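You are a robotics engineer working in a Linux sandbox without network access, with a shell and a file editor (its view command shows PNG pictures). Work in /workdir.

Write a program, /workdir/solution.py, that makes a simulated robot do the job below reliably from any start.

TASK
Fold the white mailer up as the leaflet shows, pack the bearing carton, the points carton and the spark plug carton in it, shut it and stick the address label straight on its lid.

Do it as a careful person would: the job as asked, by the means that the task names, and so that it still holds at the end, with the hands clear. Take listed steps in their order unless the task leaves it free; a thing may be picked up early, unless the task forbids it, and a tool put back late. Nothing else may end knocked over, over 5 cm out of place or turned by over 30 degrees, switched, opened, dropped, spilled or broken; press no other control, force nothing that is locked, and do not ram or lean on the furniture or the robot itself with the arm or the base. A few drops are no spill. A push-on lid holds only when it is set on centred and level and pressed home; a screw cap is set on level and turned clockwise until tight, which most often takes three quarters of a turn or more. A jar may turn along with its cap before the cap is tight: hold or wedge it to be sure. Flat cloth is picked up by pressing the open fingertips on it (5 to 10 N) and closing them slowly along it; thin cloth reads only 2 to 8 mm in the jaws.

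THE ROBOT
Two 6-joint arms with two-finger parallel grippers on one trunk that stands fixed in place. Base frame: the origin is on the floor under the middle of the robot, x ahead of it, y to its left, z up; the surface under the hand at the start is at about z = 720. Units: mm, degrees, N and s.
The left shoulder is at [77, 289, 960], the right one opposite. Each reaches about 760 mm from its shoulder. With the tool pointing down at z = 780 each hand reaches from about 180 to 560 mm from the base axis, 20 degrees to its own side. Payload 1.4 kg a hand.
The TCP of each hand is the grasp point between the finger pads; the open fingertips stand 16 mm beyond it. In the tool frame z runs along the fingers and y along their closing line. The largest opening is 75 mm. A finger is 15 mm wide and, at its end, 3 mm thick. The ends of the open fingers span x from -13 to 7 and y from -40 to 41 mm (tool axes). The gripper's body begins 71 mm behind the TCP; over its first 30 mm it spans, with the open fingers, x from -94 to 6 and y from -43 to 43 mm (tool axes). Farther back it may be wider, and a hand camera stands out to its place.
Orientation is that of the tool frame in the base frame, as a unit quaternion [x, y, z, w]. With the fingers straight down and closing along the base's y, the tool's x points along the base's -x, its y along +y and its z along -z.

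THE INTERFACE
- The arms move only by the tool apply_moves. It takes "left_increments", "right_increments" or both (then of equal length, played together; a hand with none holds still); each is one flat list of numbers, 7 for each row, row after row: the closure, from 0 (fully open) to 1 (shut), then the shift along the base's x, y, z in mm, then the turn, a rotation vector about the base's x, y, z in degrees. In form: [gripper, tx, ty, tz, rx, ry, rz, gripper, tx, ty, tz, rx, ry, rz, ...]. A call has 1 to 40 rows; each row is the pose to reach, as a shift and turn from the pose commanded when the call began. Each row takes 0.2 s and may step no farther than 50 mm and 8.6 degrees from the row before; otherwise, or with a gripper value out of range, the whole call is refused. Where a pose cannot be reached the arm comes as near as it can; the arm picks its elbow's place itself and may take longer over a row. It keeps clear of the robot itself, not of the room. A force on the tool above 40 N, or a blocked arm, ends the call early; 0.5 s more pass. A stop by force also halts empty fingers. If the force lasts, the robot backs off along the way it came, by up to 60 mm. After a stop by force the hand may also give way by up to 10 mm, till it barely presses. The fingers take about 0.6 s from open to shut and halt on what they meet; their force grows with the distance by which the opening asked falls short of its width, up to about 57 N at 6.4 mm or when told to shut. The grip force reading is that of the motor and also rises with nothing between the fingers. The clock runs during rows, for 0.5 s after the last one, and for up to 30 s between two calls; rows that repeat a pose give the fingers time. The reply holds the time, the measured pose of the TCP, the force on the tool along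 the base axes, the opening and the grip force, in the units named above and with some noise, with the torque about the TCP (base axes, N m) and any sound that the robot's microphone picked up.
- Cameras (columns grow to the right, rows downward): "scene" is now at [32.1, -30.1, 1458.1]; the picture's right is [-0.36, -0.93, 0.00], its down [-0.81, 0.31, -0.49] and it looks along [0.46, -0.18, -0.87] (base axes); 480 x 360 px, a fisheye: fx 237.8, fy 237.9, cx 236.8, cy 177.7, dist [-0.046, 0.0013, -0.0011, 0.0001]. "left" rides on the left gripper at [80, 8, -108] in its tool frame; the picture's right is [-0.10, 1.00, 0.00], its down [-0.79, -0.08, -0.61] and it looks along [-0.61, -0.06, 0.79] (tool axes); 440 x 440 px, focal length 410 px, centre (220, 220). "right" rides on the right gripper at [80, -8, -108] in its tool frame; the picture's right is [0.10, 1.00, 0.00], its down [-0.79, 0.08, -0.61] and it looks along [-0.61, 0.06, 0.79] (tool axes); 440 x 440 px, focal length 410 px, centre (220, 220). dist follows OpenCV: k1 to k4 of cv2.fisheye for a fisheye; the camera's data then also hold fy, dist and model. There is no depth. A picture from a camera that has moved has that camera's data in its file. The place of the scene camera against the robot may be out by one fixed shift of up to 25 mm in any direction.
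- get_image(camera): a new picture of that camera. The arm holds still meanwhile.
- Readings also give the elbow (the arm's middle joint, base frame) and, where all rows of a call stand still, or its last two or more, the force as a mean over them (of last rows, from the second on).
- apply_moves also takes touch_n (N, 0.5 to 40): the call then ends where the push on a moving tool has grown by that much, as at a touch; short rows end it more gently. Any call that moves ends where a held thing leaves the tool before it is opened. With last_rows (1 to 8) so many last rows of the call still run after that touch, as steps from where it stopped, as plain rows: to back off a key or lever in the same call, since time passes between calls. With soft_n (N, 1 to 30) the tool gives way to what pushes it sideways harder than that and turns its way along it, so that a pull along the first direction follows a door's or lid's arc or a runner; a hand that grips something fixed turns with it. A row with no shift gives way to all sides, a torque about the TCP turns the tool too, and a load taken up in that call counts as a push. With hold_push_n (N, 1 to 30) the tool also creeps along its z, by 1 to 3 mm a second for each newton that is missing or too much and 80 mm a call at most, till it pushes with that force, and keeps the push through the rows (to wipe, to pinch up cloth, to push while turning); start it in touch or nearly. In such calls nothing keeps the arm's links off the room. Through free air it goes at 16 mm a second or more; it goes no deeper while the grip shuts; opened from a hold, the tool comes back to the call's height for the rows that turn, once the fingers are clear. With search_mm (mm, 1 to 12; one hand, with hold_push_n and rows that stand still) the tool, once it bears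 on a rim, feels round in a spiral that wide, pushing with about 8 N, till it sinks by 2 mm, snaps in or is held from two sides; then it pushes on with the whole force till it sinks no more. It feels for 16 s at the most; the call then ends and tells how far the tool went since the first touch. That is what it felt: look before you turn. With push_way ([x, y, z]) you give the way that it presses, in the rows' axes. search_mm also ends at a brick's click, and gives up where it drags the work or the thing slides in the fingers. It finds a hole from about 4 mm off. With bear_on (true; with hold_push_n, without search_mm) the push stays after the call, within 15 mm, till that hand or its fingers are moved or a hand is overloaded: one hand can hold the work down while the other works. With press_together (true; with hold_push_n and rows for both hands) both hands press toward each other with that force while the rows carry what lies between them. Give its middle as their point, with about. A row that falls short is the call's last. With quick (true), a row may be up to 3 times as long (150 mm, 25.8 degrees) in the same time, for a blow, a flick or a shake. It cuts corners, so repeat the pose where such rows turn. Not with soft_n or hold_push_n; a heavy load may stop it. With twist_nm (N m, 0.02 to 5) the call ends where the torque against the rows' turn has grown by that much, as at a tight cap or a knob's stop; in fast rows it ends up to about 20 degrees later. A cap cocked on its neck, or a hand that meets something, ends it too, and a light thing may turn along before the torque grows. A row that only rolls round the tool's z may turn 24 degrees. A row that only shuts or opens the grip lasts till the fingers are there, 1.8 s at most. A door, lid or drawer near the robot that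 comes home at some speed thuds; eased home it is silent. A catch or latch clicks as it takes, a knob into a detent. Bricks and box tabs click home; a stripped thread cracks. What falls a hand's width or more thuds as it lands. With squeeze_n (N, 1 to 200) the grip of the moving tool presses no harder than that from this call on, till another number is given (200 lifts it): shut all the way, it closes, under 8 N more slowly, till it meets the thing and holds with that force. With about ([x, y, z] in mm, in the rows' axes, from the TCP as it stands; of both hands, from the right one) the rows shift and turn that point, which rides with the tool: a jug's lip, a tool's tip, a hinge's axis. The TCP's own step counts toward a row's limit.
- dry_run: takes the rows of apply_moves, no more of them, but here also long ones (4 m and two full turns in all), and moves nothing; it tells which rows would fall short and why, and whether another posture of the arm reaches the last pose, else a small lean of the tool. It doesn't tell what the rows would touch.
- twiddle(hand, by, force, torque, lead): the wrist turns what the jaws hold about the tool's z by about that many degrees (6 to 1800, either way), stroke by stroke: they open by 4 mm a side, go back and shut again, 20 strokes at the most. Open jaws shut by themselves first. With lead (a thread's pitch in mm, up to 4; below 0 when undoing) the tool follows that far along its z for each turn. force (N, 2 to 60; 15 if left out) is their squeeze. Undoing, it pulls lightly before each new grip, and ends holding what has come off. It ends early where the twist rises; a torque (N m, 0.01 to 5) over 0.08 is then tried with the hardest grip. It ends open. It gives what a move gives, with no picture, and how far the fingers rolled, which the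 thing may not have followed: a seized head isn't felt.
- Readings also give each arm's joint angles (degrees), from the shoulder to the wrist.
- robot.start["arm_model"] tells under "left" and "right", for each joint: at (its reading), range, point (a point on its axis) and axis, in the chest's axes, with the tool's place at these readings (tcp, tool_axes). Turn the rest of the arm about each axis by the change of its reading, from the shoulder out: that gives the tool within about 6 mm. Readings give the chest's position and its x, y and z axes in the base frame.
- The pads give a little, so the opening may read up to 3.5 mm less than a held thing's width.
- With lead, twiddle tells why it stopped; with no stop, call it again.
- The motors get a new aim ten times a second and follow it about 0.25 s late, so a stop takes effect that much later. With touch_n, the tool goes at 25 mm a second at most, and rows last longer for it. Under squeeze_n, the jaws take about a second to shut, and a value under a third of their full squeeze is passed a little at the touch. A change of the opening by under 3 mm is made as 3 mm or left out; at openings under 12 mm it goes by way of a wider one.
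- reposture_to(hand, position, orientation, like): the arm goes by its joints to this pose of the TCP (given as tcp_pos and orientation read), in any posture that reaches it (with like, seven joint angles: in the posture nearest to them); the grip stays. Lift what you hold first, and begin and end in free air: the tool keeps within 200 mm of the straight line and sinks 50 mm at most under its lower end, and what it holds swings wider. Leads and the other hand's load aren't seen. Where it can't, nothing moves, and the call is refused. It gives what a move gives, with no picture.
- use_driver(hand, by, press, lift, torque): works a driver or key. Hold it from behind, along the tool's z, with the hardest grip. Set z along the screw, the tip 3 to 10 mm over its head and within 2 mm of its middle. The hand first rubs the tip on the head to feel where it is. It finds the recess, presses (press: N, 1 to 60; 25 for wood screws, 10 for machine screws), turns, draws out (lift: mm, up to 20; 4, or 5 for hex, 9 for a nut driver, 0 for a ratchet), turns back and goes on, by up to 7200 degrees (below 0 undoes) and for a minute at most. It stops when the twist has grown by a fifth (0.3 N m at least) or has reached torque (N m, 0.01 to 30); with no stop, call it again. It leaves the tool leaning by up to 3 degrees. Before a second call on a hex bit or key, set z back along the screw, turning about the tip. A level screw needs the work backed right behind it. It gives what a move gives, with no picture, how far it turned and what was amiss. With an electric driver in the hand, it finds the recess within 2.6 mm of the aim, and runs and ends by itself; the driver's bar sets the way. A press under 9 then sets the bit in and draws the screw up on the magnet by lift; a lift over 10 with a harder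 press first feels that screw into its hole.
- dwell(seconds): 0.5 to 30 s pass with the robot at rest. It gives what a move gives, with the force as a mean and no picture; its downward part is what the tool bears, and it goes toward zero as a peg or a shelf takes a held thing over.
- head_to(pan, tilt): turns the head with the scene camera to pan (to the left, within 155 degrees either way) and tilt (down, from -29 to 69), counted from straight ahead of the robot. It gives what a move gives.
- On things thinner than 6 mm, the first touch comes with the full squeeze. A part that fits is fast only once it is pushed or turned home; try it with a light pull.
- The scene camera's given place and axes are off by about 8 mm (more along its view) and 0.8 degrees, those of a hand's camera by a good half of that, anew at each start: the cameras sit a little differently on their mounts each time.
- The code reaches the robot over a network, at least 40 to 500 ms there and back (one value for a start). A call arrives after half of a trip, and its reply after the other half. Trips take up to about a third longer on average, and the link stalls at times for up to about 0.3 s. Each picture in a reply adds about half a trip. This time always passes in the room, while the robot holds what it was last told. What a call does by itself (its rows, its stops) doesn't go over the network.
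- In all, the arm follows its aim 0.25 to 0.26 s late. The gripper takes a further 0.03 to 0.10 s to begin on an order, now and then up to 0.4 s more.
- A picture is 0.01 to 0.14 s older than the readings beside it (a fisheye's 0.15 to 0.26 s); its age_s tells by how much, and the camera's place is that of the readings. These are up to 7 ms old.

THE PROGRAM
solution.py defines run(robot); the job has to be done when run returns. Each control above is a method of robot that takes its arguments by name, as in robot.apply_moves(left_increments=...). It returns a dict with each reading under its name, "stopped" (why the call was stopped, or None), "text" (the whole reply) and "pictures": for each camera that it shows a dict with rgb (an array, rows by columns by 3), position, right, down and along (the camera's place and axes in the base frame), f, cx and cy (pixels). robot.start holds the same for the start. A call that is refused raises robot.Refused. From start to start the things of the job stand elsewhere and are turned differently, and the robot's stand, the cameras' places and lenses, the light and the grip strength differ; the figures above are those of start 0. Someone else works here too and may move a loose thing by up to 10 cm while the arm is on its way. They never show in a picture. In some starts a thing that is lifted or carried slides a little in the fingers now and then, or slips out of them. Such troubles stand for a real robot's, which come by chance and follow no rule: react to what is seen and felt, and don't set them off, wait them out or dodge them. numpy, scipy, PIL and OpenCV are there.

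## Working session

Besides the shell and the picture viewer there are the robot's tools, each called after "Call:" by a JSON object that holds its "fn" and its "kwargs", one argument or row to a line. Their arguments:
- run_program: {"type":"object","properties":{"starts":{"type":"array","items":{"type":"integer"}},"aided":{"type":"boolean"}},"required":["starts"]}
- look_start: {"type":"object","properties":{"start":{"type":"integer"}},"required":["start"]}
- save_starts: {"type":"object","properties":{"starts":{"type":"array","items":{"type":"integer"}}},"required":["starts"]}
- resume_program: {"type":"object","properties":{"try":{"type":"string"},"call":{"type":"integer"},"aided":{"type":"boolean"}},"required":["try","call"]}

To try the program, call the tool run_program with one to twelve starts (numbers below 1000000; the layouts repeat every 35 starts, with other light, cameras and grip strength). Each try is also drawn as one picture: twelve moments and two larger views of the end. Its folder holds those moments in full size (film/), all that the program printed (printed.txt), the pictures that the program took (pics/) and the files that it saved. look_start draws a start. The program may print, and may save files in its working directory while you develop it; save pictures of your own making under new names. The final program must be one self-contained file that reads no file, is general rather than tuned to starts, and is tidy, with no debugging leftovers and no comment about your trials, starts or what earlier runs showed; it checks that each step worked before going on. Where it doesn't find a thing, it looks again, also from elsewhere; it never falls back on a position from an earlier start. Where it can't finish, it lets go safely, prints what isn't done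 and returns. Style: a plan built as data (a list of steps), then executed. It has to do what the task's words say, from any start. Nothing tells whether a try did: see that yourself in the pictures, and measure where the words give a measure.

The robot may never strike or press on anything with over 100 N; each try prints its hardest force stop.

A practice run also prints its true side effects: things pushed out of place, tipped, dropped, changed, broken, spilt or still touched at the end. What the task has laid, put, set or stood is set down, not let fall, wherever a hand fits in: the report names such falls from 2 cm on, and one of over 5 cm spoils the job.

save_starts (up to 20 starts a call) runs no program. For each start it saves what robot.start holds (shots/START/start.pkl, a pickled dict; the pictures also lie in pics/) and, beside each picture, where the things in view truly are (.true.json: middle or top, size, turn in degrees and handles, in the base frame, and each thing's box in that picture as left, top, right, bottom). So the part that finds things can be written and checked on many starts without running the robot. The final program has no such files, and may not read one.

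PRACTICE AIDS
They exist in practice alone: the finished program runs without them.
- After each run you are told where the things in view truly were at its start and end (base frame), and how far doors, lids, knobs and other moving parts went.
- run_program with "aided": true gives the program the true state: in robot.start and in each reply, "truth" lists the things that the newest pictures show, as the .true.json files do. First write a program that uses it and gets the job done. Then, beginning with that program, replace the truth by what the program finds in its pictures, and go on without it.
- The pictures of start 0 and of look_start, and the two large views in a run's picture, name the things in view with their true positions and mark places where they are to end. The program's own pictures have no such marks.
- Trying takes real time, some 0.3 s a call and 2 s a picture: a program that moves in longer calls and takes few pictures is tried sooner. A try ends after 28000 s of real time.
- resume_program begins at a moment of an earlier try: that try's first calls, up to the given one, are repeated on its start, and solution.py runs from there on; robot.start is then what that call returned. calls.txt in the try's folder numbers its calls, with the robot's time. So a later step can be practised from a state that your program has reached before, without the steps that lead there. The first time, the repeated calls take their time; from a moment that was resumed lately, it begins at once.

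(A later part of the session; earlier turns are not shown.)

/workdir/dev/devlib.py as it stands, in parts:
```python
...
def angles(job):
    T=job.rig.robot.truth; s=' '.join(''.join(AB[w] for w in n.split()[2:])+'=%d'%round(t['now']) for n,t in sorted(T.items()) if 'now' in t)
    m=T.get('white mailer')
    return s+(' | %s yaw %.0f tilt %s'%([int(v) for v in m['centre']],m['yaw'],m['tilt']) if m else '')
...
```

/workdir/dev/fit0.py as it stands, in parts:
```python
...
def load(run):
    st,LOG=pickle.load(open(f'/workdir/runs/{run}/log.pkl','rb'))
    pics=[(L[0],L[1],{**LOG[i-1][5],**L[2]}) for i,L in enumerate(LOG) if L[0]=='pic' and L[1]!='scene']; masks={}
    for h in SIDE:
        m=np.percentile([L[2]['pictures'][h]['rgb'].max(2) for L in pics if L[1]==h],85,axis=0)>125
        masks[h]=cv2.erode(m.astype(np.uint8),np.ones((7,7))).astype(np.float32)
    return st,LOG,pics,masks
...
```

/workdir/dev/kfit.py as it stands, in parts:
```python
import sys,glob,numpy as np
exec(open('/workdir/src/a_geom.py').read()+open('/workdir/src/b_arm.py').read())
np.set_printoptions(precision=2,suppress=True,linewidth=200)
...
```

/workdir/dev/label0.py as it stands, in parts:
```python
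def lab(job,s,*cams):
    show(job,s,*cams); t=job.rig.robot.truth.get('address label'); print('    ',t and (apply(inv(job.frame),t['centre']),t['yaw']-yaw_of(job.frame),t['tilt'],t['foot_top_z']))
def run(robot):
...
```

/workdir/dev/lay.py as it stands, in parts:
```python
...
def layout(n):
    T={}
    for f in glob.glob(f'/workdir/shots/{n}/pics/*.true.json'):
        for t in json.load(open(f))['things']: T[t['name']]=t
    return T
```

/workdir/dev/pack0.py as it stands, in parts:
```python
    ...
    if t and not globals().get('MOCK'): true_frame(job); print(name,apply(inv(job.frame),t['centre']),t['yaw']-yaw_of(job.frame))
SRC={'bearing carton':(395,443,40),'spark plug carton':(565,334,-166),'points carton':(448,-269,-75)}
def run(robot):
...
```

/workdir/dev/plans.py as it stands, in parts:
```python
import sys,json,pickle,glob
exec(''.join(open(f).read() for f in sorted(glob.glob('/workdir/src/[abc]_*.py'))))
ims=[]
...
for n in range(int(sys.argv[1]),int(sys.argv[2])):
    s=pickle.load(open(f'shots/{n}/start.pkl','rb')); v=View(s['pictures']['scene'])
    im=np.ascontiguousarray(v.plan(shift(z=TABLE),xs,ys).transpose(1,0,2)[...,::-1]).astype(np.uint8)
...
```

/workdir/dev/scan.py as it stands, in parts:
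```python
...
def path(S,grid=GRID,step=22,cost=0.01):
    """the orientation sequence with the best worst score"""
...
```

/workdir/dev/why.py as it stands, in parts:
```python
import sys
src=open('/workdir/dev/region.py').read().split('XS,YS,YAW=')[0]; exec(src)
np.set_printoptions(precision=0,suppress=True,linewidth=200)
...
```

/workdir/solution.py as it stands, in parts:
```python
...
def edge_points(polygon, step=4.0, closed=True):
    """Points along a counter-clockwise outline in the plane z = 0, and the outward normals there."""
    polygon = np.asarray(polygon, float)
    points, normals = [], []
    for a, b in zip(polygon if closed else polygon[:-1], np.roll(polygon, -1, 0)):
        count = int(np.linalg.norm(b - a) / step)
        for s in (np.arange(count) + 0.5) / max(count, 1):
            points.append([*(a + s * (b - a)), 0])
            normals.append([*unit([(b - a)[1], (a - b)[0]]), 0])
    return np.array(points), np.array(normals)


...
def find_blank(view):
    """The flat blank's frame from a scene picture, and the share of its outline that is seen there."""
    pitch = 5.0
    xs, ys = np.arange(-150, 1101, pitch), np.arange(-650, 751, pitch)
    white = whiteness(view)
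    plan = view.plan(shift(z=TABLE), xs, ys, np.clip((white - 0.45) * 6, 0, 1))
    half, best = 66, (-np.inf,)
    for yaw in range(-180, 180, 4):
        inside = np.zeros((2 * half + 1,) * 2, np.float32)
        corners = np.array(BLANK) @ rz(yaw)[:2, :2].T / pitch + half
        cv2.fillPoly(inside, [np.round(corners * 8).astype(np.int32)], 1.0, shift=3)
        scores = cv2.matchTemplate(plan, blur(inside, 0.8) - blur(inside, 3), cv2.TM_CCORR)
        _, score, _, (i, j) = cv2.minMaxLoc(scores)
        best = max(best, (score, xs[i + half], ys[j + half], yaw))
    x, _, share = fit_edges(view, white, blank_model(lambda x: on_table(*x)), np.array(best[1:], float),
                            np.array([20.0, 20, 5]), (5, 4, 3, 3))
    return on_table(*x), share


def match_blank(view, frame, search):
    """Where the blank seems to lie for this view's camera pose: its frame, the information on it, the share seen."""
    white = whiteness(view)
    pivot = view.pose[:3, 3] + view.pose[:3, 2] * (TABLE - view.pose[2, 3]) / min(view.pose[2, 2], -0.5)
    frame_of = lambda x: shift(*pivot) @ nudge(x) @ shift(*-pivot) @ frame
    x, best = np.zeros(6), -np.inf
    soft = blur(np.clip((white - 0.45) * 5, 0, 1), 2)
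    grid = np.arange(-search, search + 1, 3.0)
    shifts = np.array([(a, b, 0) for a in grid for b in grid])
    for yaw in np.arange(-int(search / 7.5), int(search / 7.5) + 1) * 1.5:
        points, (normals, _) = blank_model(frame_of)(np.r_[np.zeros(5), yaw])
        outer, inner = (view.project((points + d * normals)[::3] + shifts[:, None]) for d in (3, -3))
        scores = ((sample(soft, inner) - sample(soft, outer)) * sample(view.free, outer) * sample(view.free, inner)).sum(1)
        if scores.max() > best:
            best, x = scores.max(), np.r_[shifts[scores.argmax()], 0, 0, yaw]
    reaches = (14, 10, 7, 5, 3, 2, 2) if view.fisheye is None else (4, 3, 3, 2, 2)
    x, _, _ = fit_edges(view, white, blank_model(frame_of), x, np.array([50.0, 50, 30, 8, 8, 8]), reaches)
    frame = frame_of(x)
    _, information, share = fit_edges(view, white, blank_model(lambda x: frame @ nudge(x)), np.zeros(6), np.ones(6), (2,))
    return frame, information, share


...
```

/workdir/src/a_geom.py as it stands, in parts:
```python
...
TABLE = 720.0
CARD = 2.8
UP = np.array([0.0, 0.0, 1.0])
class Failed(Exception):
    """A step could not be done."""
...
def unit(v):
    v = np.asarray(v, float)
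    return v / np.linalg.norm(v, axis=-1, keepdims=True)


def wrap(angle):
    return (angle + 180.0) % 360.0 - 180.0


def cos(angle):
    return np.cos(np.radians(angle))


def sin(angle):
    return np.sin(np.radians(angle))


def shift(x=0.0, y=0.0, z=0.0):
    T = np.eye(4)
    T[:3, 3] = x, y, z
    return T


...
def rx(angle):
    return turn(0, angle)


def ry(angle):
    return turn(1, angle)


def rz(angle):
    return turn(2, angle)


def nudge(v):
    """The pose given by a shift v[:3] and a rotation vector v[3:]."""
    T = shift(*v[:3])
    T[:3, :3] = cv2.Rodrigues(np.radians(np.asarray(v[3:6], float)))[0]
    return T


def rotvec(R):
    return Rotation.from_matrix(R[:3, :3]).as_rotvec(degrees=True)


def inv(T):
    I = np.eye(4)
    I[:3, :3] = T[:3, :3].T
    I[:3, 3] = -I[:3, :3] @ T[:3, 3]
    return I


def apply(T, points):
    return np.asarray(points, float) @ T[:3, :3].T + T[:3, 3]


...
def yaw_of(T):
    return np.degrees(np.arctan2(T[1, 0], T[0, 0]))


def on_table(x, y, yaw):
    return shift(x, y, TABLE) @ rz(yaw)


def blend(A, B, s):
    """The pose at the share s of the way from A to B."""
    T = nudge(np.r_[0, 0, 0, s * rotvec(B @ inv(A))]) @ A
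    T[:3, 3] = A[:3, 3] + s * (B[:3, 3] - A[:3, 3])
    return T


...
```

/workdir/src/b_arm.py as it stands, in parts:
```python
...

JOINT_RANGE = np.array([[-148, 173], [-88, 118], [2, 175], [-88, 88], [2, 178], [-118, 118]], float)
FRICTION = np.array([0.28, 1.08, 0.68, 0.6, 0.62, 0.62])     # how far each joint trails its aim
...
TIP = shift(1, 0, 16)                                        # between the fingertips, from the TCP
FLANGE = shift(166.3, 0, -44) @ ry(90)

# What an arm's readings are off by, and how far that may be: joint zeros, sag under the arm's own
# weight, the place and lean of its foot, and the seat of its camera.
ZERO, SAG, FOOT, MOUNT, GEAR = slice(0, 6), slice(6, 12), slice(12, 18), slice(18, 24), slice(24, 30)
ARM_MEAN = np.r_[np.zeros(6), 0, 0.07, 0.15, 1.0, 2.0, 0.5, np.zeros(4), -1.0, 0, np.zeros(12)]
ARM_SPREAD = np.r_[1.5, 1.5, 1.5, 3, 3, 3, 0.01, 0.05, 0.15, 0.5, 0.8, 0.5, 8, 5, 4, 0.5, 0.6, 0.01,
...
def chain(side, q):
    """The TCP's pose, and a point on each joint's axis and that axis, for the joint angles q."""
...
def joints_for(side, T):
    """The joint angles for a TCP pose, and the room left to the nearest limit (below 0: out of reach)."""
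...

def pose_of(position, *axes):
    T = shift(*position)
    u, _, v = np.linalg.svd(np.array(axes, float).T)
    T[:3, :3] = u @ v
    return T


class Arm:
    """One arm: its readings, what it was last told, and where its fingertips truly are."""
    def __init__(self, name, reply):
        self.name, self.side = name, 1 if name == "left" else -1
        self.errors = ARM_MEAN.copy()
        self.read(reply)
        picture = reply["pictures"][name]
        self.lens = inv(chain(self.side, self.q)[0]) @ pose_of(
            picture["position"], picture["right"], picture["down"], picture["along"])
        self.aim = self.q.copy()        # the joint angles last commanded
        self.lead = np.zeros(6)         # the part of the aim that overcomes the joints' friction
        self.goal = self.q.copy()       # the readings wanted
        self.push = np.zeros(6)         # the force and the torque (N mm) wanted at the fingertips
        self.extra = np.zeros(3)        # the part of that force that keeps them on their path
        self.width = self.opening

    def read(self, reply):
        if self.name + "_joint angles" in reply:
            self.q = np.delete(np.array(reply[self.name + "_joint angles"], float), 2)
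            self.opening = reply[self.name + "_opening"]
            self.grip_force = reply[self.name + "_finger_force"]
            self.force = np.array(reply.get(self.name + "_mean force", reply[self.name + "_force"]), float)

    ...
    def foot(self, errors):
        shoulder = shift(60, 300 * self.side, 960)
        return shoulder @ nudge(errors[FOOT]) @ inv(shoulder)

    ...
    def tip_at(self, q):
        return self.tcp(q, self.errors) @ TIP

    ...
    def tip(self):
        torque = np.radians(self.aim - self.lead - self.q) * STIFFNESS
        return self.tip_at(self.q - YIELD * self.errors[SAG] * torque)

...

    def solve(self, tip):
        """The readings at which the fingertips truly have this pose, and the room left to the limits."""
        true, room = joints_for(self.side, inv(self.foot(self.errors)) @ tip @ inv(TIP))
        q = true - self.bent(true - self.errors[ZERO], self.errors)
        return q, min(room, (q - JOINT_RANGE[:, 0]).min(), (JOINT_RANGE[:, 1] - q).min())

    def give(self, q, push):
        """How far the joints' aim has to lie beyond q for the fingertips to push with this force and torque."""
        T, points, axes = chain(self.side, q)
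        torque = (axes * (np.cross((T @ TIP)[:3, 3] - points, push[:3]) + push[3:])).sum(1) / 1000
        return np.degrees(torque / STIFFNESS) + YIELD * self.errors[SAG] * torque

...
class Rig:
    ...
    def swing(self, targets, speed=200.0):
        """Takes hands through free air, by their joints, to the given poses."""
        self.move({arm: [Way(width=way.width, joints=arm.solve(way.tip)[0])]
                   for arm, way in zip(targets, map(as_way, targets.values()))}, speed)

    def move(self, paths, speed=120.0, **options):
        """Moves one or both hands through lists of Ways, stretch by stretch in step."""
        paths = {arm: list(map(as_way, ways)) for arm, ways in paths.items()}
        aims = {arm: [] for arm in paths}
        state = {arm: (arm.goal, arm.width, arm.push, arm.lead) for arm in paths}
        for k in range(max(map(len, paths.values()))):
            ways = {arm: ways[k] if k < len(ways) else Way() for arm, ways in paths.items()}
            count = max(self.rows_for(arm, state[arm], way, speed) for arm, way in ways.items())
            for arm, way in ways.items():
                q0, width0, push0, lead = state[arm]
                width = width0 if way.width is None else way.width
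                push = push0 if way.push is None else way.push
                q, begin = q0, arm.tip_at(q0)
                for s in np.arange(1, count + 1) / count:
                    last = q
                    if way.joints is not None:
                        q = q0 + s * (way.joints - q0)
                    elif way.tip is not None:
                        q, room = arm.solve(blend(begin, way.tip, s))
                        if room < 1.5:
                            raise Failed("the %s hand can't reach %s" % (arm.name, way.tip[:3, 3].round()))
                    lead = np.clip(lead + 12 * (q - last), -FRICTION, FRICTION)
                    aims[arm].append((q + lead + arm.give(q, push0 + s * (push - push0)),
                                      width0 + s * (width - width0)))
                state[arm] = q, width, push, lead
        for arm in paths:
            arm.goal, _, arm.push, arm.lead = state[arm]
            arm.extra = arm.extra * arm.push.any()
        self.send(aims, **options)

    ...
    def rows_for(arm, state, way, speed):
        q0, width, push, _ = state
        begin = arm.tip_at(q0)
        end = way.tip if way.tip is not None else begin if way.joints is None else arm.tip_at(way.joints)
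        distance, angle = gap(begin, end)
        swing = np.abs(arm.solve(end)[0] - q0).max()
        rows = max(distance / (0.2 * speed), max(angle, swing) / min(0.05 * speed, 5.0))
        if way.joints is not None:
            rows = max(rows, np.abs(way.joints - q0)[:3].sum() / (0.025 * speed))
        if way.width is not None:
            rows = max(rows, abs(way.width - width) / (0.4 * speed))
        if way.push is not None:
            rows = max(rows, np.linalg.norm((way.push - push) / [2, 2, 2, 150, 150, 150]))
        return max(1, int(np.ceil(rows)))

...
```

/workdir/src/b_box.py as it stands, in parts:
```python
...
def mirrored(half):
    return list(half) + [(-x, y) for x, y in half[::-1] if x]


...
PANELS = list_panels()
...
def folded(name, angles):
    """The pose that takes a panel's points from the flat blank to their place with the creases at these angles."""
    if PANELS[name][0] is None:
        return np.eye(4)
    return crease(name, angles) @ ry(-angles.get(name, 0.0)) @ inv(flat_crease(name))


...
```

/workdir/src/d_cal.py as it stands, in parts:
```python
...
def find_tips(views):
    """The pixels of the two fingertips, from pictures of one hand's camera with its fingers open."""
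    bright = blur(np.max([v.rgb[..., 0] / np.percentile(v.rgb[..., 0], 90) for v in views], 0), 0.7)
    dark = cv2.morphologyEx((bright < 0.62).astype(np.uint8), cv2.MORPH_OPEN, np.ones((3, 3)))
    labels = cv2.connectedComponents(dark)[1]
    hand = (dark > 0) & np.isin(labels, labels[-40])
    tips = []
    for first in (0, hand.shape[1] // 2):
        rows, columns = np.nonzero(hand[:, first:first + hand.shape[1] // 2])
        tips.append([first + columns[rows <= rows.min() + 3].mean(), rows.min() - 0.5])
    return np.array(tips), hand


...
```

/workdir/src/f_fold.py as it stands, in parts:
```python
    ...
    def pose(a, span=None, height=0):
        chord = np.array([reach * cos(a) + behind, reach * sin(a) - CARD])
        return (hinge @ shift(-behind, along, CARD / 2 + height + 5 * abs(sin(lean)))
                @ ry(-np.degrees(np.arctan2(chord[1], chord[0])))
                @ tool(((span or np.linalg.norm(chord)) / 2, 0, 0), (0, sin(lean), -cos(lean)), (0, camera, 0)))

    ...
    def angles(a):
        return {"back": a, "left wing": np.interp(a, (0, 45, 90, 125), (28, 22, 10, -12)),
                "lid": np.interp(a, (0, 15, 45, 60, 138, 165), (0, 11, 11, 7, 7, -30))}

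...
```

```bash
cd /workdir && mkdir -p old && cp -r src old/src_a && python3 - <<'E'
import re
s=open('src/b_arm.py').read()
old=s[s.index("    def solve(self, tip):"):s.index("    def give(self, q, push):")]
new='''    def exact(self, tip):
        """The readings at which the fingertips truly have this pose, and the room left to the limits and the trunk."""
        true, room = joints_for(self.side, inv(self.foot(self.errors)) @ tip @ inv(TIP))
        q = true - self.bent(true - self.errors[ZERO], self.errors)
        return q, min(room, (q - JOINT_RANGE[:, 0]).min(), (JOINT_RANGE[:, 1] - q).min(), *off_deck(tip))

    def room(self, *tips):
        return min(self.exact(tip)[1] for tip in tips)

    def solve(self, tip, push=np.zeros(6)):
        """The readings that bring the fingertips to this pose or, with the least lean, to its place."""
        q, room = self.exact(tip)
        low, high = (JOINT_RANGE + [3, -3]).T - self.give(q, push)
        if room > 3 and (low < q).all() and (q < high).all():
            return q

        def misses(q):
            T = self.tip_at(q)
            return np.r_[(T - tip)[:3, 3], 0.15 * rotvec(T @ inv(tip)), np.minimum(off_deck(T) - 3, 0)]

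        fit = least_squares(misses, np.clip(q, low + 0.1, high - 0.1), bounds=(low, high), ftol=1e-3, max_nfev=15)
        if np.linalg.norm(fit.fun) > 0.15 * MOST_LEAN:
            raise Failed("the %s hand can't reach %s" % (self.name, tip[:3, 3].round()))
        #@ LEANS.append((self.name,np.linalg.norm(fit.fun)/0.15))
        return fit.x

    def body(self, q, width):
        """Balls that cover the arm and its hand: their middles and radii."""
        T, points, axes = chain(self.side, q + self.bent(q, self.errors))
        hand = np.array([(x, y * s + width / 2 * s * (z > -60), z, r) for x, y, z, r in HAND for s in (-1, 1)])
        links = [np.linspace((*a, r), (*b, r), 7) for a, b, r in (
            (points[1], points[2], 62), (points[2], points[3], 52), (points[3], points[4], 46),
            (points[4], points[4] + 70 * self.side * axes[4], 46))]
        balls = np.vstack([np.c_[apply(T, hand[:, :3]), hand[:, 3]], *links])
        return apply(self.foot(self.errors), balls[:, :3]), balls[:, 3]

'''
s=s.replace(old,new)
s=s.replace("JOINT_RANGE = np.array([[-148, 173], [-88, 118], [2, 175],","JOINT_RANGE = np.array([[-148, 173], [-88, 118], [28, 175],")
s=s.replace('''FLANGE = shift(166.3, 0, -44) @ ry(90)
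''','''FLANGE = shift(166.3, 0, -44) @ ry(90)
MOST_LEAN = 25.0                                             # off a wanted pose that is out of reach
HAND = ((1, 2, 10, 8), (-3, 4, -4, 13), (-12, 8, -22, 22), (-20, 15, -45, 28), (-60, 15, -52, 28),     # x, y, z, radius
        (-20, 25, -71, 36), (-69, 25, -71, 36), (-44, 0, -105, 38), (-44, 0, -140, 42), (-44, 0, -175, 45),
        (10, 0, -123, 14), (32, 0, -123, 14), (54, 0, -123, 14), (88, 8, -118, 24))
''')
s=s.replace('''def pose_of(position, *axes):''','''def off_deck(tip):
    """The room that the wrist and the camera have to the deck that stands out from the robot's trunk."""
    (x, _, z), (cx, _, cz) = apply(tip @ inv(TIP), [(-44, 0, -166.3), (95, 0, -118)])
    return np.array([max(x - 199, z - 975), max(cx - 164, cz - 925, 790 - cz)]) / 2


def pose_of(position, *axes):''')
s=s.replace('''                    last = q
                    if way.joints is not None:
                        q = q0 + s * (way.joints - q0)
                    elif way.tip is not None:
                        q, room = arm.solve(blend(begin, way.tip, s))
                        if room < 1.5:
                            raise Failed("the %s hand can't reach %s" % (arm.name, way.tip[:3, 3].round()))
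                    lead = np.clip(lead + 12 * (q - last), -FRICTION, FRICTION)
                    aims[arm].append((q + lead + arm.give(q, push0 + s * (push - push0)),
                                      width0 + s * (width - width0)))
''','''                    last, pushing = q, push0 + s * (push - push0)
                    if way.joints is not None:
                        q = q0 + s * (way.joints - q0)
                    else:
                        q = arm.solve(begin if way.tip is None else blend(begin, way.tip, s), pushing)
                    lead = np.clip(lead + 12 * (q - last), -FRICTION, FRICTION)
                    aims[arm].append((q + lead + arm.give(q, pushing), width0 + s * (width - width0)))
''')
s=s.replace("joints=arm.solve(way.tip)[0])]","joints=arm.solve(way.tip))]").replace("swing = np.abs(arm.solve(end)[0] - q0).max()","swing = np.abs(arm.exact(end)[0] - q0).max()")
s=s.replace('''        q = true - self.bent(true - self.errors[ZERO], self.errors)
''','''        q = true - self.bent(true - self.errors[ZERO], self.errors)
        q = true - self.bent(q, self.errors)
''')
open('src/b_arm.py','w').write(s)
E
cat > src/c_see.py <<'E'
# ---------------------------------------------------------------- pictures

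def sample(image, uv):
    return map_coordinates(image, [uv[..., 1], uv[..., 0]], order=1, cval=0.0)


def blur(image, sigma):
    return cv2.GaussianBlur(np.asarray(image, np.float32), (0, 0), sigma)


def grown(mask, size):
    """A mask widened by so many cells, or narrowed if that is below 0."""
    disc = cv2.getStructuringElement(cv2.MORPH_ELLIPSE, (2 * abs(size) + 1,) * 2)
    return (cv2.dilate if size > 0 else cv2.erode)(mask.astype(np.uint8), disc) > 0


class View:
    """A picture with the pose of the camera that took it. Its colours are measured against the table's."""

    def __init__(self, picture):
        self.pose = pose_of(picture["position"], picture["right"], picture["down"], picture["along"])
        self.focal = np.array([picture["f"], picture.get("fy", picture["f"])])
        self.centre = np.array([picture["cx"], picture["cy"]]) - 0.5
        self.fisheye = picture.get("dist")
        #@ self.rgb=picture["rgb"]
        r, g, b = rgb = np.moveaxis(blur(picture["rgb"], 0.7) + 3, 2, 0)
        brown = (1.6 * b < r) & (r < 2.7 * b) & (1.2 * g < r) & (r < 1.75 * g) & (g > 50)
        r, g, b = rgb / np.float32(np.median(rgb[:, brown], 1) if brown.sum() > 2000 else (125, 85, 60))[:, None, None]
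        self.light, self.red, self.blue = g, np.log(r / g), np.log(b / g)
        self.card = (b - r) / 1.4                               # 1 on white card, 0 on the table
        self.foreign = np.minimum(np.hypot(self.red, self.blue) / 0.42, 1)
        self.free = np.ones_like(g)                             # 0 where the picture tells nothing

    def project(self, points, pose=None):
        p = apply(inv(self.pose if pose is None else pose), points)
        if self.fisheye is None:
            return p[..., :2] / np.maximum(p[..., 2:], 1.0) * self.focal + self.centre
        radius = np.maximum(np.hypot(p[..., 0], p[..., 1]), 1e-9)
        angle = np.arctan2(radius, p[..., 2])
        bent = angle * np.polyval([*self.fisheye[::-1], 1], angle ** 2)
        return p[..., :2] * (bent / radius)[..., None] * self.focal + self.centre

    def plan(self, image, height=0.0):
        """An image of this view as it falls on the map's grid at a height over the table."""
        uv = self.project(GRID + (TABLE + height) * UP).astype(np.float32)
        return cv2.remap(np.asarray(image, np.float32), uv[..., 0], uv[..., 1], cv2.INTER_LINEAR)

    def hide(self, middles, radii):
        """Marks what lies behind some balls as not seen."""
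        self.free = self.free.copy()
        for middle, radius in zip(middles, radii):
            ray = middle - self.pose[:3, 3]
            if ray @ self.pose[:3, 2] > 20:
                across = unit(np.cross(ray, self.pose[:3, 0]))
                ring = [cos(a) * across + sin(a) * np.cross(unit(ray), across) for a in range(0, 360, 30)]
                cv2.fillConvexPoly(self.free, self.project(middle + (radius + 7) * np.array(ring)).round().astype(np.int32), 0)

    def cover(self, faces, zoom=1):
        """The pixels that some faces cover. A face is a pose and an outline in its plane z = 0."""
        mask = np.zeros(np.multiply(self.free.shape, zoom), np.uint8)
        for T, polygon in faces:
            ring = np.c_[polygon, np.zeros(len(polygon))]
            ring = np.linspace(ring, np.roll(ring, -1, 0), 3, endpoint=False, axis=1).reshape(-1, 3)
            uv = np.clip((self.project(apply(T, ring)) + 0.5) * zoom - 0.5, -9000, 9000)
            cv2.fillPoly(mask, [np.round(uv * 8).astype(np.int32)], 1, shift=3)
        return mask


PITCH = 5.0
GRID = np.stack(np.meshgrid(np.arange(-150, 1101, PITCH), np.arange(-800, 801, PITCH), 0), -1)[:, :, 0]


def cell(points):
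    """The map's column and row of points."""
    return (np.asarray(points)[..., :2] - GRID[0, 0, :2]) / PITCH


def peak(plan):
    """The highest value on a map, and its place."""
    return plan.max(), GRID.reshape(-1, 3)[plan.argmax()]


def rectangle(length, width):
    return mirrored([(length / 2, -width / 2), (length / 2, width / 2)])


def cuboid(T, size):
    """The faces of a block that stands with the middle of its foot at T."""
    x, y, z = size
    T = T @ shift(z=z / 2)
    return [(T @ facing @ shift(z=s * depth / 2), outline) for s in (-1, 1) for facing, depth, outline in (
        (rz(0), z, rectangle(x, y)), (rx(90), y, rectangle(x, z)), (ry(90), x, rectangle(z, y)))]


def edge_points(polygon, step=4.0):
    """Points along a counter-clockwise outline in the plane z = 0, and the outward normals there."""
    corners = np.c_[polygon, np.zeros(len(polygon))]
    runs = np.roll(corners, -1, 0) - corners
    counts = (np.linalg.norm(runs, axis=1) / step).astype(int)
    shares = np.concatenate([(np.arange(count) + 0.5) / count for count in counts if count])
    corners, runs = np.repeat(corners, counts, 0), np.repeat(runs, counts, 0)
    return corners + shares[:, None] * runs, unit(np.cross(runs, UP))


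def placed_edges(poses, points, normals):
    """Edge points, their normals and their tangents, each taken to the base frame by its pose."""
    turned = lambda vectors: (poses[..., :3, :3] @ vectors[..., None])[..., 0]
    return turned(points) + poses[..., :3, 3], turned(normals), turned(np.cross(UP, normals))


def seen_edges(view, points, normals, tangents):
    """The pixels of edge points, and the way outward across the edge there."""
    uv = view.project(points)
    across, along = (unit(view.project(points + way) - uv + 1e-9) for way in (normals, tangents))
    return uv, unit(across - along * (across * along).sum(1, keepdims=True) + 1e-9)


def outline(view, faces, step=4.0):
    """The edge points that lie on the faces' common outline in a view: their faces' numbers, the points, their normals."""
    edges = [edge_points(polygon, step) for _, polygon in faces]
    numbers = np.repeat(np.arange(len(faces)), [len(points) for points, _ in edges])
    points, normals = (np.vstack(part) for part in zip(*edges))
    uv, across = seen_edges(view, *placed_edges(np.array([T for T, _ in faces])[numbers], points, normals))
    mask = view.cover(faces, 3)
    outside = np.all([map_coordinates(mask, 3 * (uv + d * across).T[::-1] + 1, order=0, cval=1) == 0 for d in (0.6, 1.8, 3)], 0)
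    return numbers[outside], points[outside], normals[outside]


def seek(view, parts, frame, reach, yaws, step):
    """Tries a grid of shifts and turns of frame for the one at which outlines stand out best.

    Each part is an image and a function that gives, for a frame, faces that are bright in it.
    """
    pixels = step * view.focal[0] / np.linalg.norm(frame[:3, 3] - view.pose[:3, 3])
    parts = [(blur(image, 0.7 * pixels), faces_at) for image, faces_at in parts]
    line = np.arange(-int(reach / step), int(reach / step) + 1) * step
    shifts, best = np.array([(x, y, 0) for x in line for y in line]), (-np.inf, frame)
    for yaw in yaws:
        scores = np.zeros(len(shifts))
        for image, faces_at in parts:
            faces = faces_at(frame @ rz(yaw))
            numbers, points, normals = outline(view, faces, 2 * step)
            edges = placed_edges(np.array([T for T, _ in faces])[numbers], points, normals)
            uv, across = view.project(edges[0] + shifts[:, None]), 1.3 * pixels * seen_edges(view, *edges)[1]
            fall = (sample(image, uv - across) - sample(image, uv + across)) * sample(view.free, uv + across)
            scores += fall.sum(1) / max(len(points), 1)
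        if scores.max() > best[0]:
            best = scores.max(), shift(*shifts[scores.argmax()]) @ frame @ rz(yaw)
    return best[1]


def find_edges(view, image, edges, reach):
    """Seeks, across each edge, the steepest outward fall of image: which are found, where, and the way across."""
    uv, across = seen_edges(view, *edges)
    offsets = np.arange(-reach - 1, reach + 1.01, 0.25)
    line = uv[:, None] + across[:, None] * offsets[:, None]
    profile = sample(image, line)
    fall = profile[:, :-8] - profile[:, 8:]
    best = fall.argmax(1)
    found = (fall.max(1) > 0.15) & (sample(view.free, line).min(1) > 0.99) & (best > 0) & (best < fall.shape[1] - 1)
    return found, uv + across * offsets[4:-4][best][:, None], across


def fit_shape(view, image, faces_at, x, spread, reaches):
    """Fits the parameters x of faces_at(x), which may move by about spread, to the outline in an image.

    Gives the parameters, the information on them and the share of the visible outline that fits.
    """
    prior, spread = np.array(x, float), np.array(spread, float)
    for reach in reaches:
        numbers, points, normals = outline(view, faces_at(x))
        edges_at = lambda x: placed_edges(np.array([T for T, _ in faces_at(x)])[numbers], points, normals)
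        found, seen, across = find_edges(view, image, edges_at(x), reach)
        if found.sum() < 12:
            return prior, np.zeros((len(x), len(x))), 0.0
        misses = lambda x: ((view.project(edges_at(x)[0][found]) - seen[found]) * across[found]).sum(1)
        slope = (np.array([misses(x + d) for d in np.eye(len(x)) * 0.01]) - misses(x)).T / 0.01
        for _ in range(3):
            miss = misses(x)
            weight = 1 / (1 + (miss / (0.25 * reach)) ** 2)
            information = slope.T @ (weight[:, None] * slope)
            x = x - np.linalg.solve(information + np.diag(spread ** -2), slope.T @ (weight * miss) + (x - prior) / spread ** 2)
    uv, across = seen_edges(view, *edges_at(x))
    visible = np.minimum(*(sample(view.free, uv + d * across) for d in (-reach - 1, reach + 1))) > 0.99
    return x, information, (np.abs(misses(x)) < 0.5 * reach).sum() / max(visible.sum(), 1)


def fit_place(view, image, faces_at, frame, rise=0.01):
    """Fits the place and turn of a level thing, and its height by about rise: its frame, and the share that fits."""
    frame_of = lambda x: shift(*x[:3]) @ frame @ rz(x[3])
    x, _, share = fit_shape(view, image, lambda x: faces_at(frame_of(x)), np.zeros(4), (20, 20, rise, 10),
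                            (3, 2, 2) if view.fisheye else (10, 7, 5, 3, 3))
    return frame_of(x), share


# ---------------------------------------------------------------- finding things

BLANK = mirrored([
    (0, -111.5), (4, -112.3), (7.2, -114.5), (9.3, -118), (10, -122.3), (99.5, -122.3), (100, -120.5), (133, -118),
    (157.6, -104.1), (157.6, -68), (153.7, -64.3), (153.7, -63.3), (165, -63.3), (165, -59), (230.3, -56), (230.3, -44),
    (233, -43), (233, -22), (230.3, -21), (230.3, 21), (233, 22), (233, 43), (230.3, 44), (230.3, 56), (165, 59.2),
    (165, 63.3), (153.7, 63.3), (153.7, 64.3), (157.6, 68), (157.6, 104.3), (133, 118.7), (101, 120.8), (100, 122.4),
    (97, 123.5), (101, 126.7), (109, 130.6), (115.3, 135.3), (121.7, 141.5), (133.6, 157), (144.2, 176), (144.2, 217.7),
    (94, 235.2), (93.5, 242.5), (87.8, 242.5), (87.8, 277), (86.3, 283.5), (82, 290), (76, 294.8), (68, 297.3), (0, 297.3)])
LABEL, FEEDER = (90, 60), (118, 120, 75)


def blank_faces(frame):
    return [(frame @ shift(z=CARD), BLANK)]


def label_faces(frame):
    """The label's frame lies at its middle; x runs from its free end into the feeder."""
    return [(frame, rectangle(*LABEL))]


def feeder_faces(frame):
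    return cuboid(frame @ shift(37.5, 0, -FEEDER[2]), FEEDER)


def find_blank(view):
    """The flat blank's frame from a scene picture, and the share of its outline that is seen there."""
    plan = view.plan(np.clip(4 * view.card - 1, 0, 1))
    half, best = 66, (-np.inf,)
    for yaw in range(-180, 180, 4):
        inside = np.zeros((2 * half + 1,) * 2, np.float32)
        corners = np.array(BLANK) @ rz(yaw)[:2, :2].T / PITCH + half
        cv2.fillPoly(inside, [np.round(corners * 8).astype(np.int32)], 1.0, shift=3)
        score, place = peak(cv2.filter2D(plan, -1, blur(inside, 0.8) - blur(inside, 3), borderType=cv2.BORDER_CONSTANT))
        best = max(best, (score, *place[:2], yaw))
    return fit_place(view, view.card, blank_faces, on_table(*best[1:]))


def match_blank(view, frame, search):
    """Where the blank seems to lie for this view's camera pose: its frame, the information on it, the share seen."""
    pivot = view.pose[:3, 3] + view.pose[:3, 2] * (TABLE - view.pose[2, 3]) / min(view.pose[2, 2], -0.5)
    pivot, rest = shift(*pivot), shift(*-pivot) @ frame
    pivot = seek(view, [(np.clip(3 * view.card - 0.5, 0, 1), lambda T: blank_faces(T @ rest))], pivot, search,
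                 np.arange(-int(search / 7.5), int(search / 7.5) + 1) * 1.5, 3.0)
    x, _, _ = fit_shape(view, view.card, lambda x: blank_faces(pivot @ nudge(x) @ rest), np.zeros(6), (50, 50, 30, 8, 8, 8),
                        (4, 3, 3, 2, 2) if view.fisheye else (14, 10, 7, 5, 3, 2, 2))
    frame = pivot @ nudge(x) @ rest
    _, information, share = fit_shape(view, view.card, lambda x: blank_faces(frame @ nudge(x)), np.zeros(6), np.ones(6), (2,))
    return frame, information, share


def find_table(view):
    """The cells of the map that belong to the table."""
    bare = grown(view.plan(view.foreign < 0.45) > 0.5, -3)
    _, labels, sizes, _ = cv2.connectedComponentsWithStats(bare.astype(np.uint8))
    parts = [k for k in range(1, len(sizes)) if sizes[k, 4] > 600 and 150 < GRID[labels == k][:, 0].mean() < 850]
    hull = cv2.convexHull(np.argwhere(np.isin(labels, parts))[:, ::-1].astype(np.int32))
    return grown(cv2.fillConvexPoly(np.zeros(bare.shape, np.uint8), hull, 1), 3)


class Carton:
    """One of the things to pack: its size, the measure of its colour, its place in the mailer, and the fingers' dip there."""

    def __init__(self, name, size, colour, slot, dip):
        self.name, self.size, self.colour, self.slot, self.dip = name, size, colour, slot, dip
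        self.frame = None           # its x runs along the faces that are gripped

    def faces(self, frame):
        return cuboid(frame, self.size)

    def coloured(self, view, where):
        """How much of this carton's colour shows at its best place among some cells of the map, and that place."""
        colour = self.colour(view) * view.free * (view.light > 0.2)
        return peak(blur(view.plan(colour, self.size[2]), 2.5) * where)

    def find(self, view, where):
        """The carton's frame on the table, or None."""
        score, place = self.coloured(view, where)
        if score < 0.12:
            return None
        frame = seek(view, [(view.foreign, self.faces)], on_table(*place[:2], 0), 30, range(0, 180, 10), 2.5)
        frame, share = fit_place(view, view.foreign, self.faces, frame)
        #@ self.note=score,share
        return frame if share > 0.4 else None


def list_cartons():
    return [Carton("bearing carton", (52, 52, 18), lambda view: view.blue - view.red > 1.05, (-22, 28), 50),
            Carton("points carton", (40, 60, 20), lambda view: view.red > 0.27, (-22, -26), 75),
            Carton("spark plug carton", (88, 24, 24), lambda view: (view.blue < -0.3) & (view.red < 0.15), (41, 2), 58)]


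def find_label(view, where):
    """The frame of the label on its feeder, or None."""
    white, dark = (view.plan(mask * view.free, FEEDER[2]) for mask in (view.light > 1.5, (view.light < 0.7) * view.foreign))
    score, place = peak(blur(white, 4) * np.minimum(blur(dark, 9), 0.4) * where)
    if score < 0.08:
        return None
    light = np.minimum(view.light / 2.2, 1)
    frame = seek(view, [(light, label_faces), (view.foreign, feeder_faces)], shift(*place[:2], TABLE + FEEDER[2]), 24,
                 range(-90, 91, 6), 3.0)
    frame, share = fit_place(view, light, label_faces, frame)
    #@ NOTE[:]=score,share
    return frame if share > 0.5 else None


def mailer_faces(frame, angles):
    poses = {name: frame @ folded(name, angles) for name in PANELS}
    return [(poses[name] @ shift(z=z), PANELS[name][3]) for name in PANELS for z in (0, CARD)]


def best_angle(view, frame, angles, name, tried):
    """Of some angles of a crease, the one at which the mailer best covers the card that is seen."""
    card = np.clip((view.blue - view.red) / 0.63, 0, 1) * (view.light > 0.75)
    evidence = (card - 0.55) * view.free
    scores = [(view.cover(mailer_faces(frame, {**angles, name: a})) * evidence).sum() - 0.05 * abs(a - angles.get(name, 0))
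              for a in tried]
    return tried[int(np.argmax(scores))]


def fit_mailer(view, frame, angles, spreads):
    """The mailer's frame and angles, of which those in spreads are unsure by so much; and the share that fits."""
    frame_of = lambda x: shift(*x[:2]) @ frame @ rz(x[2])
    angles_of = lambda x: {**angles, **dict(zip(spreads, x[3:]))}
    x, information, share = fit_shape(
        view, view.card, lambda x: mailer_faces(frame_of(x), angles_of(x)),
        np.r_[0, 0, 0, [angles.get(name, 0.0) for name in spreads]], (10, 10, 4, *spreads.values()), (4, 3, 2, 2))
    return frame_of(x), angles_of(x), share


E
python3 - <<'E'
s=open('/workdir/src/d_cal.py').read()
s=s.replace('''    bright = blur(np.max([v.rgb[..., 0] / np.percentile(v.rgb[..., 0], 90) for v in views], 0), 0.7)
    dark = cv2.morphologyEx((bright < 0.62).astype(np.uint8), cv2.MORPH_OPEN, np.ones((3, 3)))
''','''    reds = [view.light * np.exp(view.red) for view in views]
    bright = np.max([red / np.percentile(red, 90) for red in reds], 0)
    dark = cv2.morphologyEx((bright < 0.62).astype(np.uint8), cv2.MORPH_OPEN, np.ones((3, 3)))
''')
open('/workdir/src/d_cal.py','w').write(s)
E
cat > dev/t1.py <<'E'
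import json,glob,pickle,time,sys
sys.path.insert(0,'/workdir/dev'); from lay import layout
NOTE=[];LEANS=[]
exec(re.sub(r'(?m)^( *)#@ ',r'\1',''.join(open(f).read() for f in sorted(glob.glob('/workdir/src/[abc]_*.py')))) if (re:=__import__('re')) else '')
np.set_printoptions(precision=0,suppress=True,linewidth=200)
for n in PANELS:
    p=np.array(PANELS[n][3]); assert np.cross(np.c_[p,0*p[:,0]],np.roll(np.c_[p,0*p[:,0]],-1,0)).sum()>0,n
ims=[]
for n in range(int(sys.argv[1]),int(sys.argv[2])):
    s=pickle.load(open(f'shots/{n}/start.pkl','rb')); v=View(s['pictures']['scene']); T=layout(n); t0=time.time()
    for nm in ('left','right'): a=Arm(nm,s); v.hide(*a.body(a.q,75))
    F,sh=find_blank(v); t=T['white mailer']; o='%d blank %s %.2f'%(n,np.r_[F[:2,3]-t['centre'][:2],wrap(yaw_of(F)-t['yaw'])],sh)
    tab=find_table(v); im=v.rgb[...,::-1].copy(); im[v.free<1,1]=im[v.free<1,1]//2+100
    for c in list_cartons():
        f=c.find(v,grown(tab,-2)); t=T.get(c.name)
        o+=' | '+('none' if f is None else '%s %.2f %.2f'%(np.r_[f[:2,3]-t['centre'][:2],(yaw_of(f)-t['yaw']+45)%90-45] if t else '?',*c.note))
    f=find_label(v,tab); t=T.get('address label'); o+=' | '+('none' if f is None else '%s %.2f %.2f'%(np.r_[f[:2,3]-t['centre'][:2],wrap(yaw_of(f)-t['yaw']-90)] if t else '?',*NOTE))
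    print(o,'%.1fs'%(time.time()-t0))
    for p in v.project(GRID[tab&~grown(tab,-1)]+TABLE*UP): cv2.circle(im,tuple(map(int,p)),1,(255,0,255),-1)
    ims.append(im)
cv2.imwrite('v/a.png',np.vstack([np.hstack(ims[i:i+3]) for i in range(0,min(len(ims),9),3)]))
E
python3 dev/t1.py 0 12
```

```text
Traceback (most recent call last):
  File "/workdir/dev/t1.py", line 12, in <module>
    F,sh=find_blank(v); t=T['white mailer']; o='%d blank %s %.2f'%(n,np.r_[F[:2,3]-t['centre'][:2],wrap(yaw_of(F)-t['yaw'])],sh)
         ~~~~~~~~~~^^^
  File "<string>", line 760, in find_blank
  File "<string>", line 721, in fit_place
ValueError: The truth value of an array with more than one element is ambiguous. Use a.any() or a.all()
```

View /workdir/v/a.png

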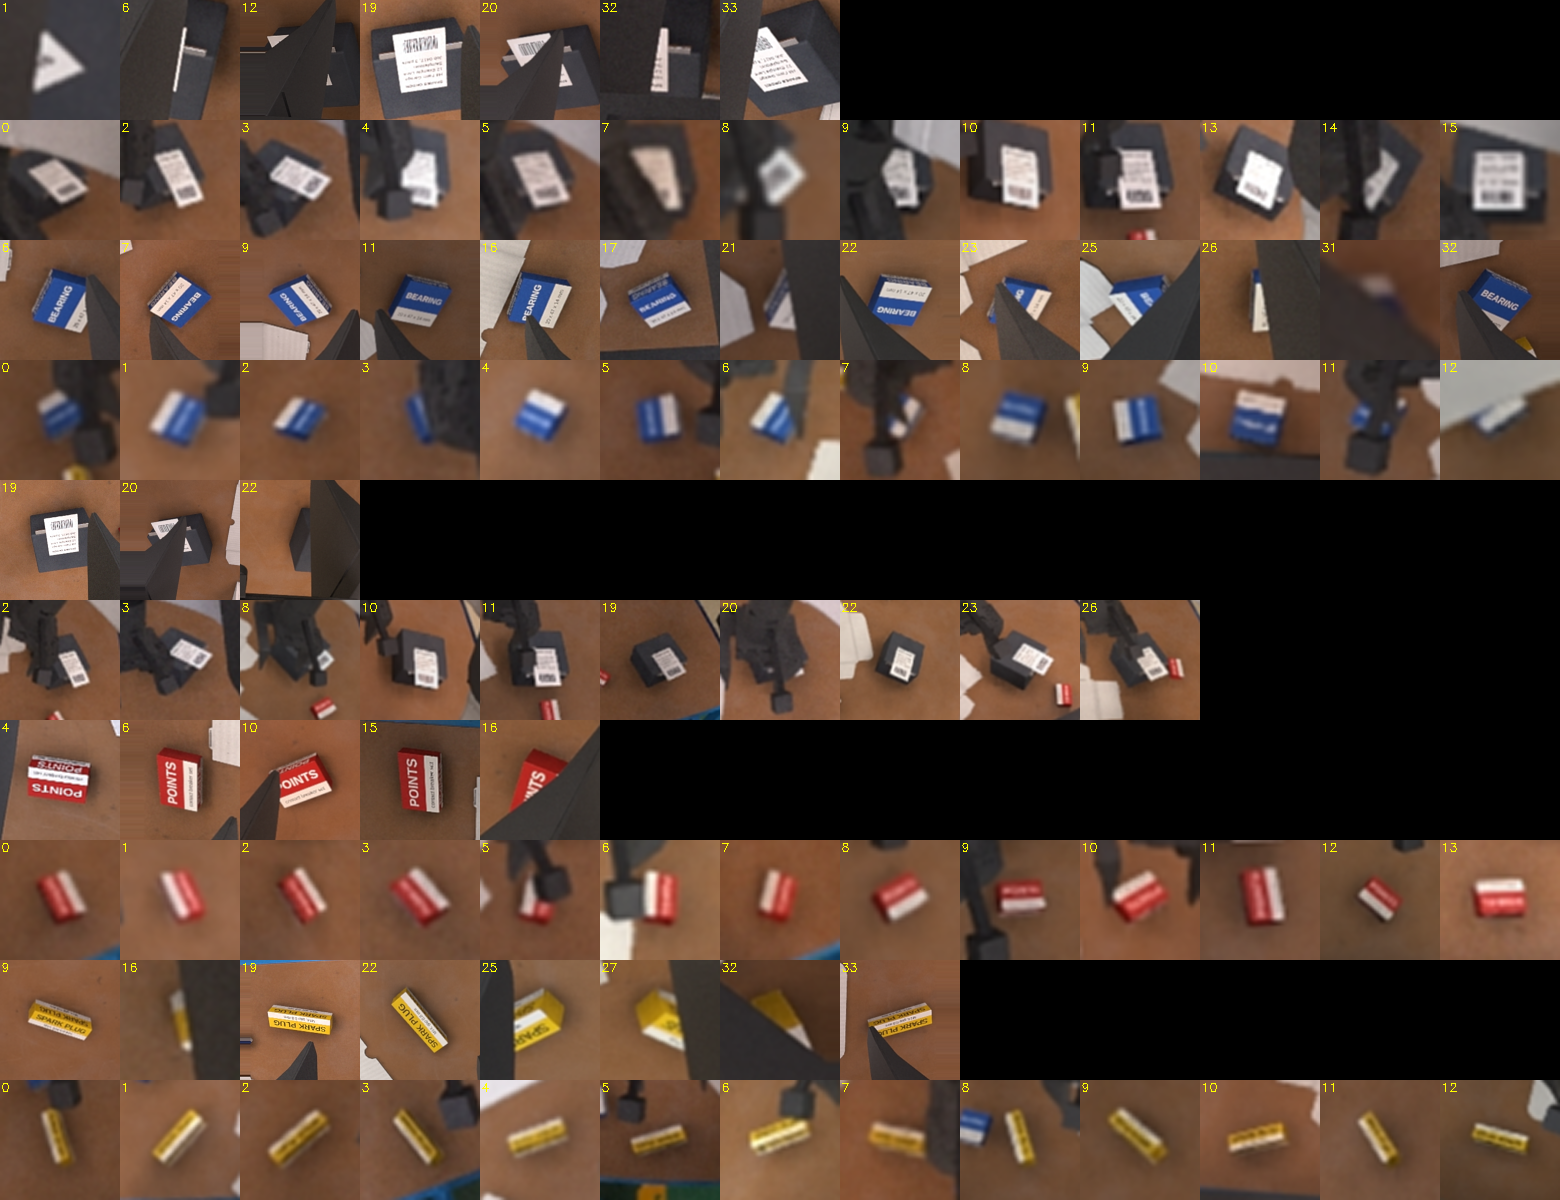

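```bash
cd /workdir && rm v/a.png; python3 - <<'E'
s=open('src/c_see.py').read()
s=s.replace('self.fisheye = picture.get("dist")','self.fisheye = [] if picture.get("dist") is None else list(picture["dist"])').replace("if self.fisheye is None:","if not self.fisheye:")
open('src/c_see.py','w').write(s)
E
python3 dev/t1.py 0 12
```

```text
0 blank [11.  9.  0.] 0.73 | [ 5. 11. -8.] 0.54 0.96 | [17.  1. -5.] 0.77 0.92 | [ 7. 11.  1.] 0.52 0.93 | none 1.0s
1 blank [31. -7. -0.] 0.61 | [34. -0. -6.] 0.48 1.00 | none | [38.  4.  4.] 0.49 0.89 | none 0.8s
2 blank [12. 13. -0.] 0.99 | none | [11.  8. -2.] 0.76 0.81 | [18. 19. -1.] 0.62 0.76 | none 0.8s
3 blank [ 9. 21.  1.] 0.79 | [ 3. 33.  7.] 0.47 0.93 | [13. 17.  0.] 0.68 0.84 | [ 4. 26. -2.] 0.57 0.86 | none 1.5s
4 blank [-10. -12.   0.] 0.99 | [-20. -16.   4.] 0.73 0.77 | none | none | none 0.6s
5 blank [-20.  -4.   0.] 0.85 | [-13.  10.  -4.] 0.77 0.71 | none | [-16.  -3.   0.] 0.56 0.73 | none 0.8s
6 blank [12. -5.  0.] 0.99 | none | none | none | none 1.0s
7 blank [ 16. -11.  -0.] 0.54 | none | [ 17. -19.  -0.] 0.35 0.93 | none | none 0.6s
8 blank [ 9.  6. -0.] 0.96 | none | [ 6.  5. -5.] 0.67 0.96 | [11.  3. -2.] 0.54 0.59 | none 0.8s
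9 blank [ 10. -10.  -1.] 0.76 | [  9. -12.  -7.] 0.80 0.58 | [  5. -13.   4.] 0.72 0.80 | [ 13. -12.   4.] 0.56 0.69 | none 1.0s
10 blank [-7. 13.  1.] 0.72 | [-9. 13.  5.] 0.81 0.60 | [-3.  7. -2.] 0.61 0.82 | [ 1. 25.  1.] 0.51 0.77 | none 1.0s
11 blank [11.  5. -0.] 1.00 | none | [13.  3.  2.] 0.74 0.90 | [16.  4. -7.] 0.54 0.84 | none 1.3s
```

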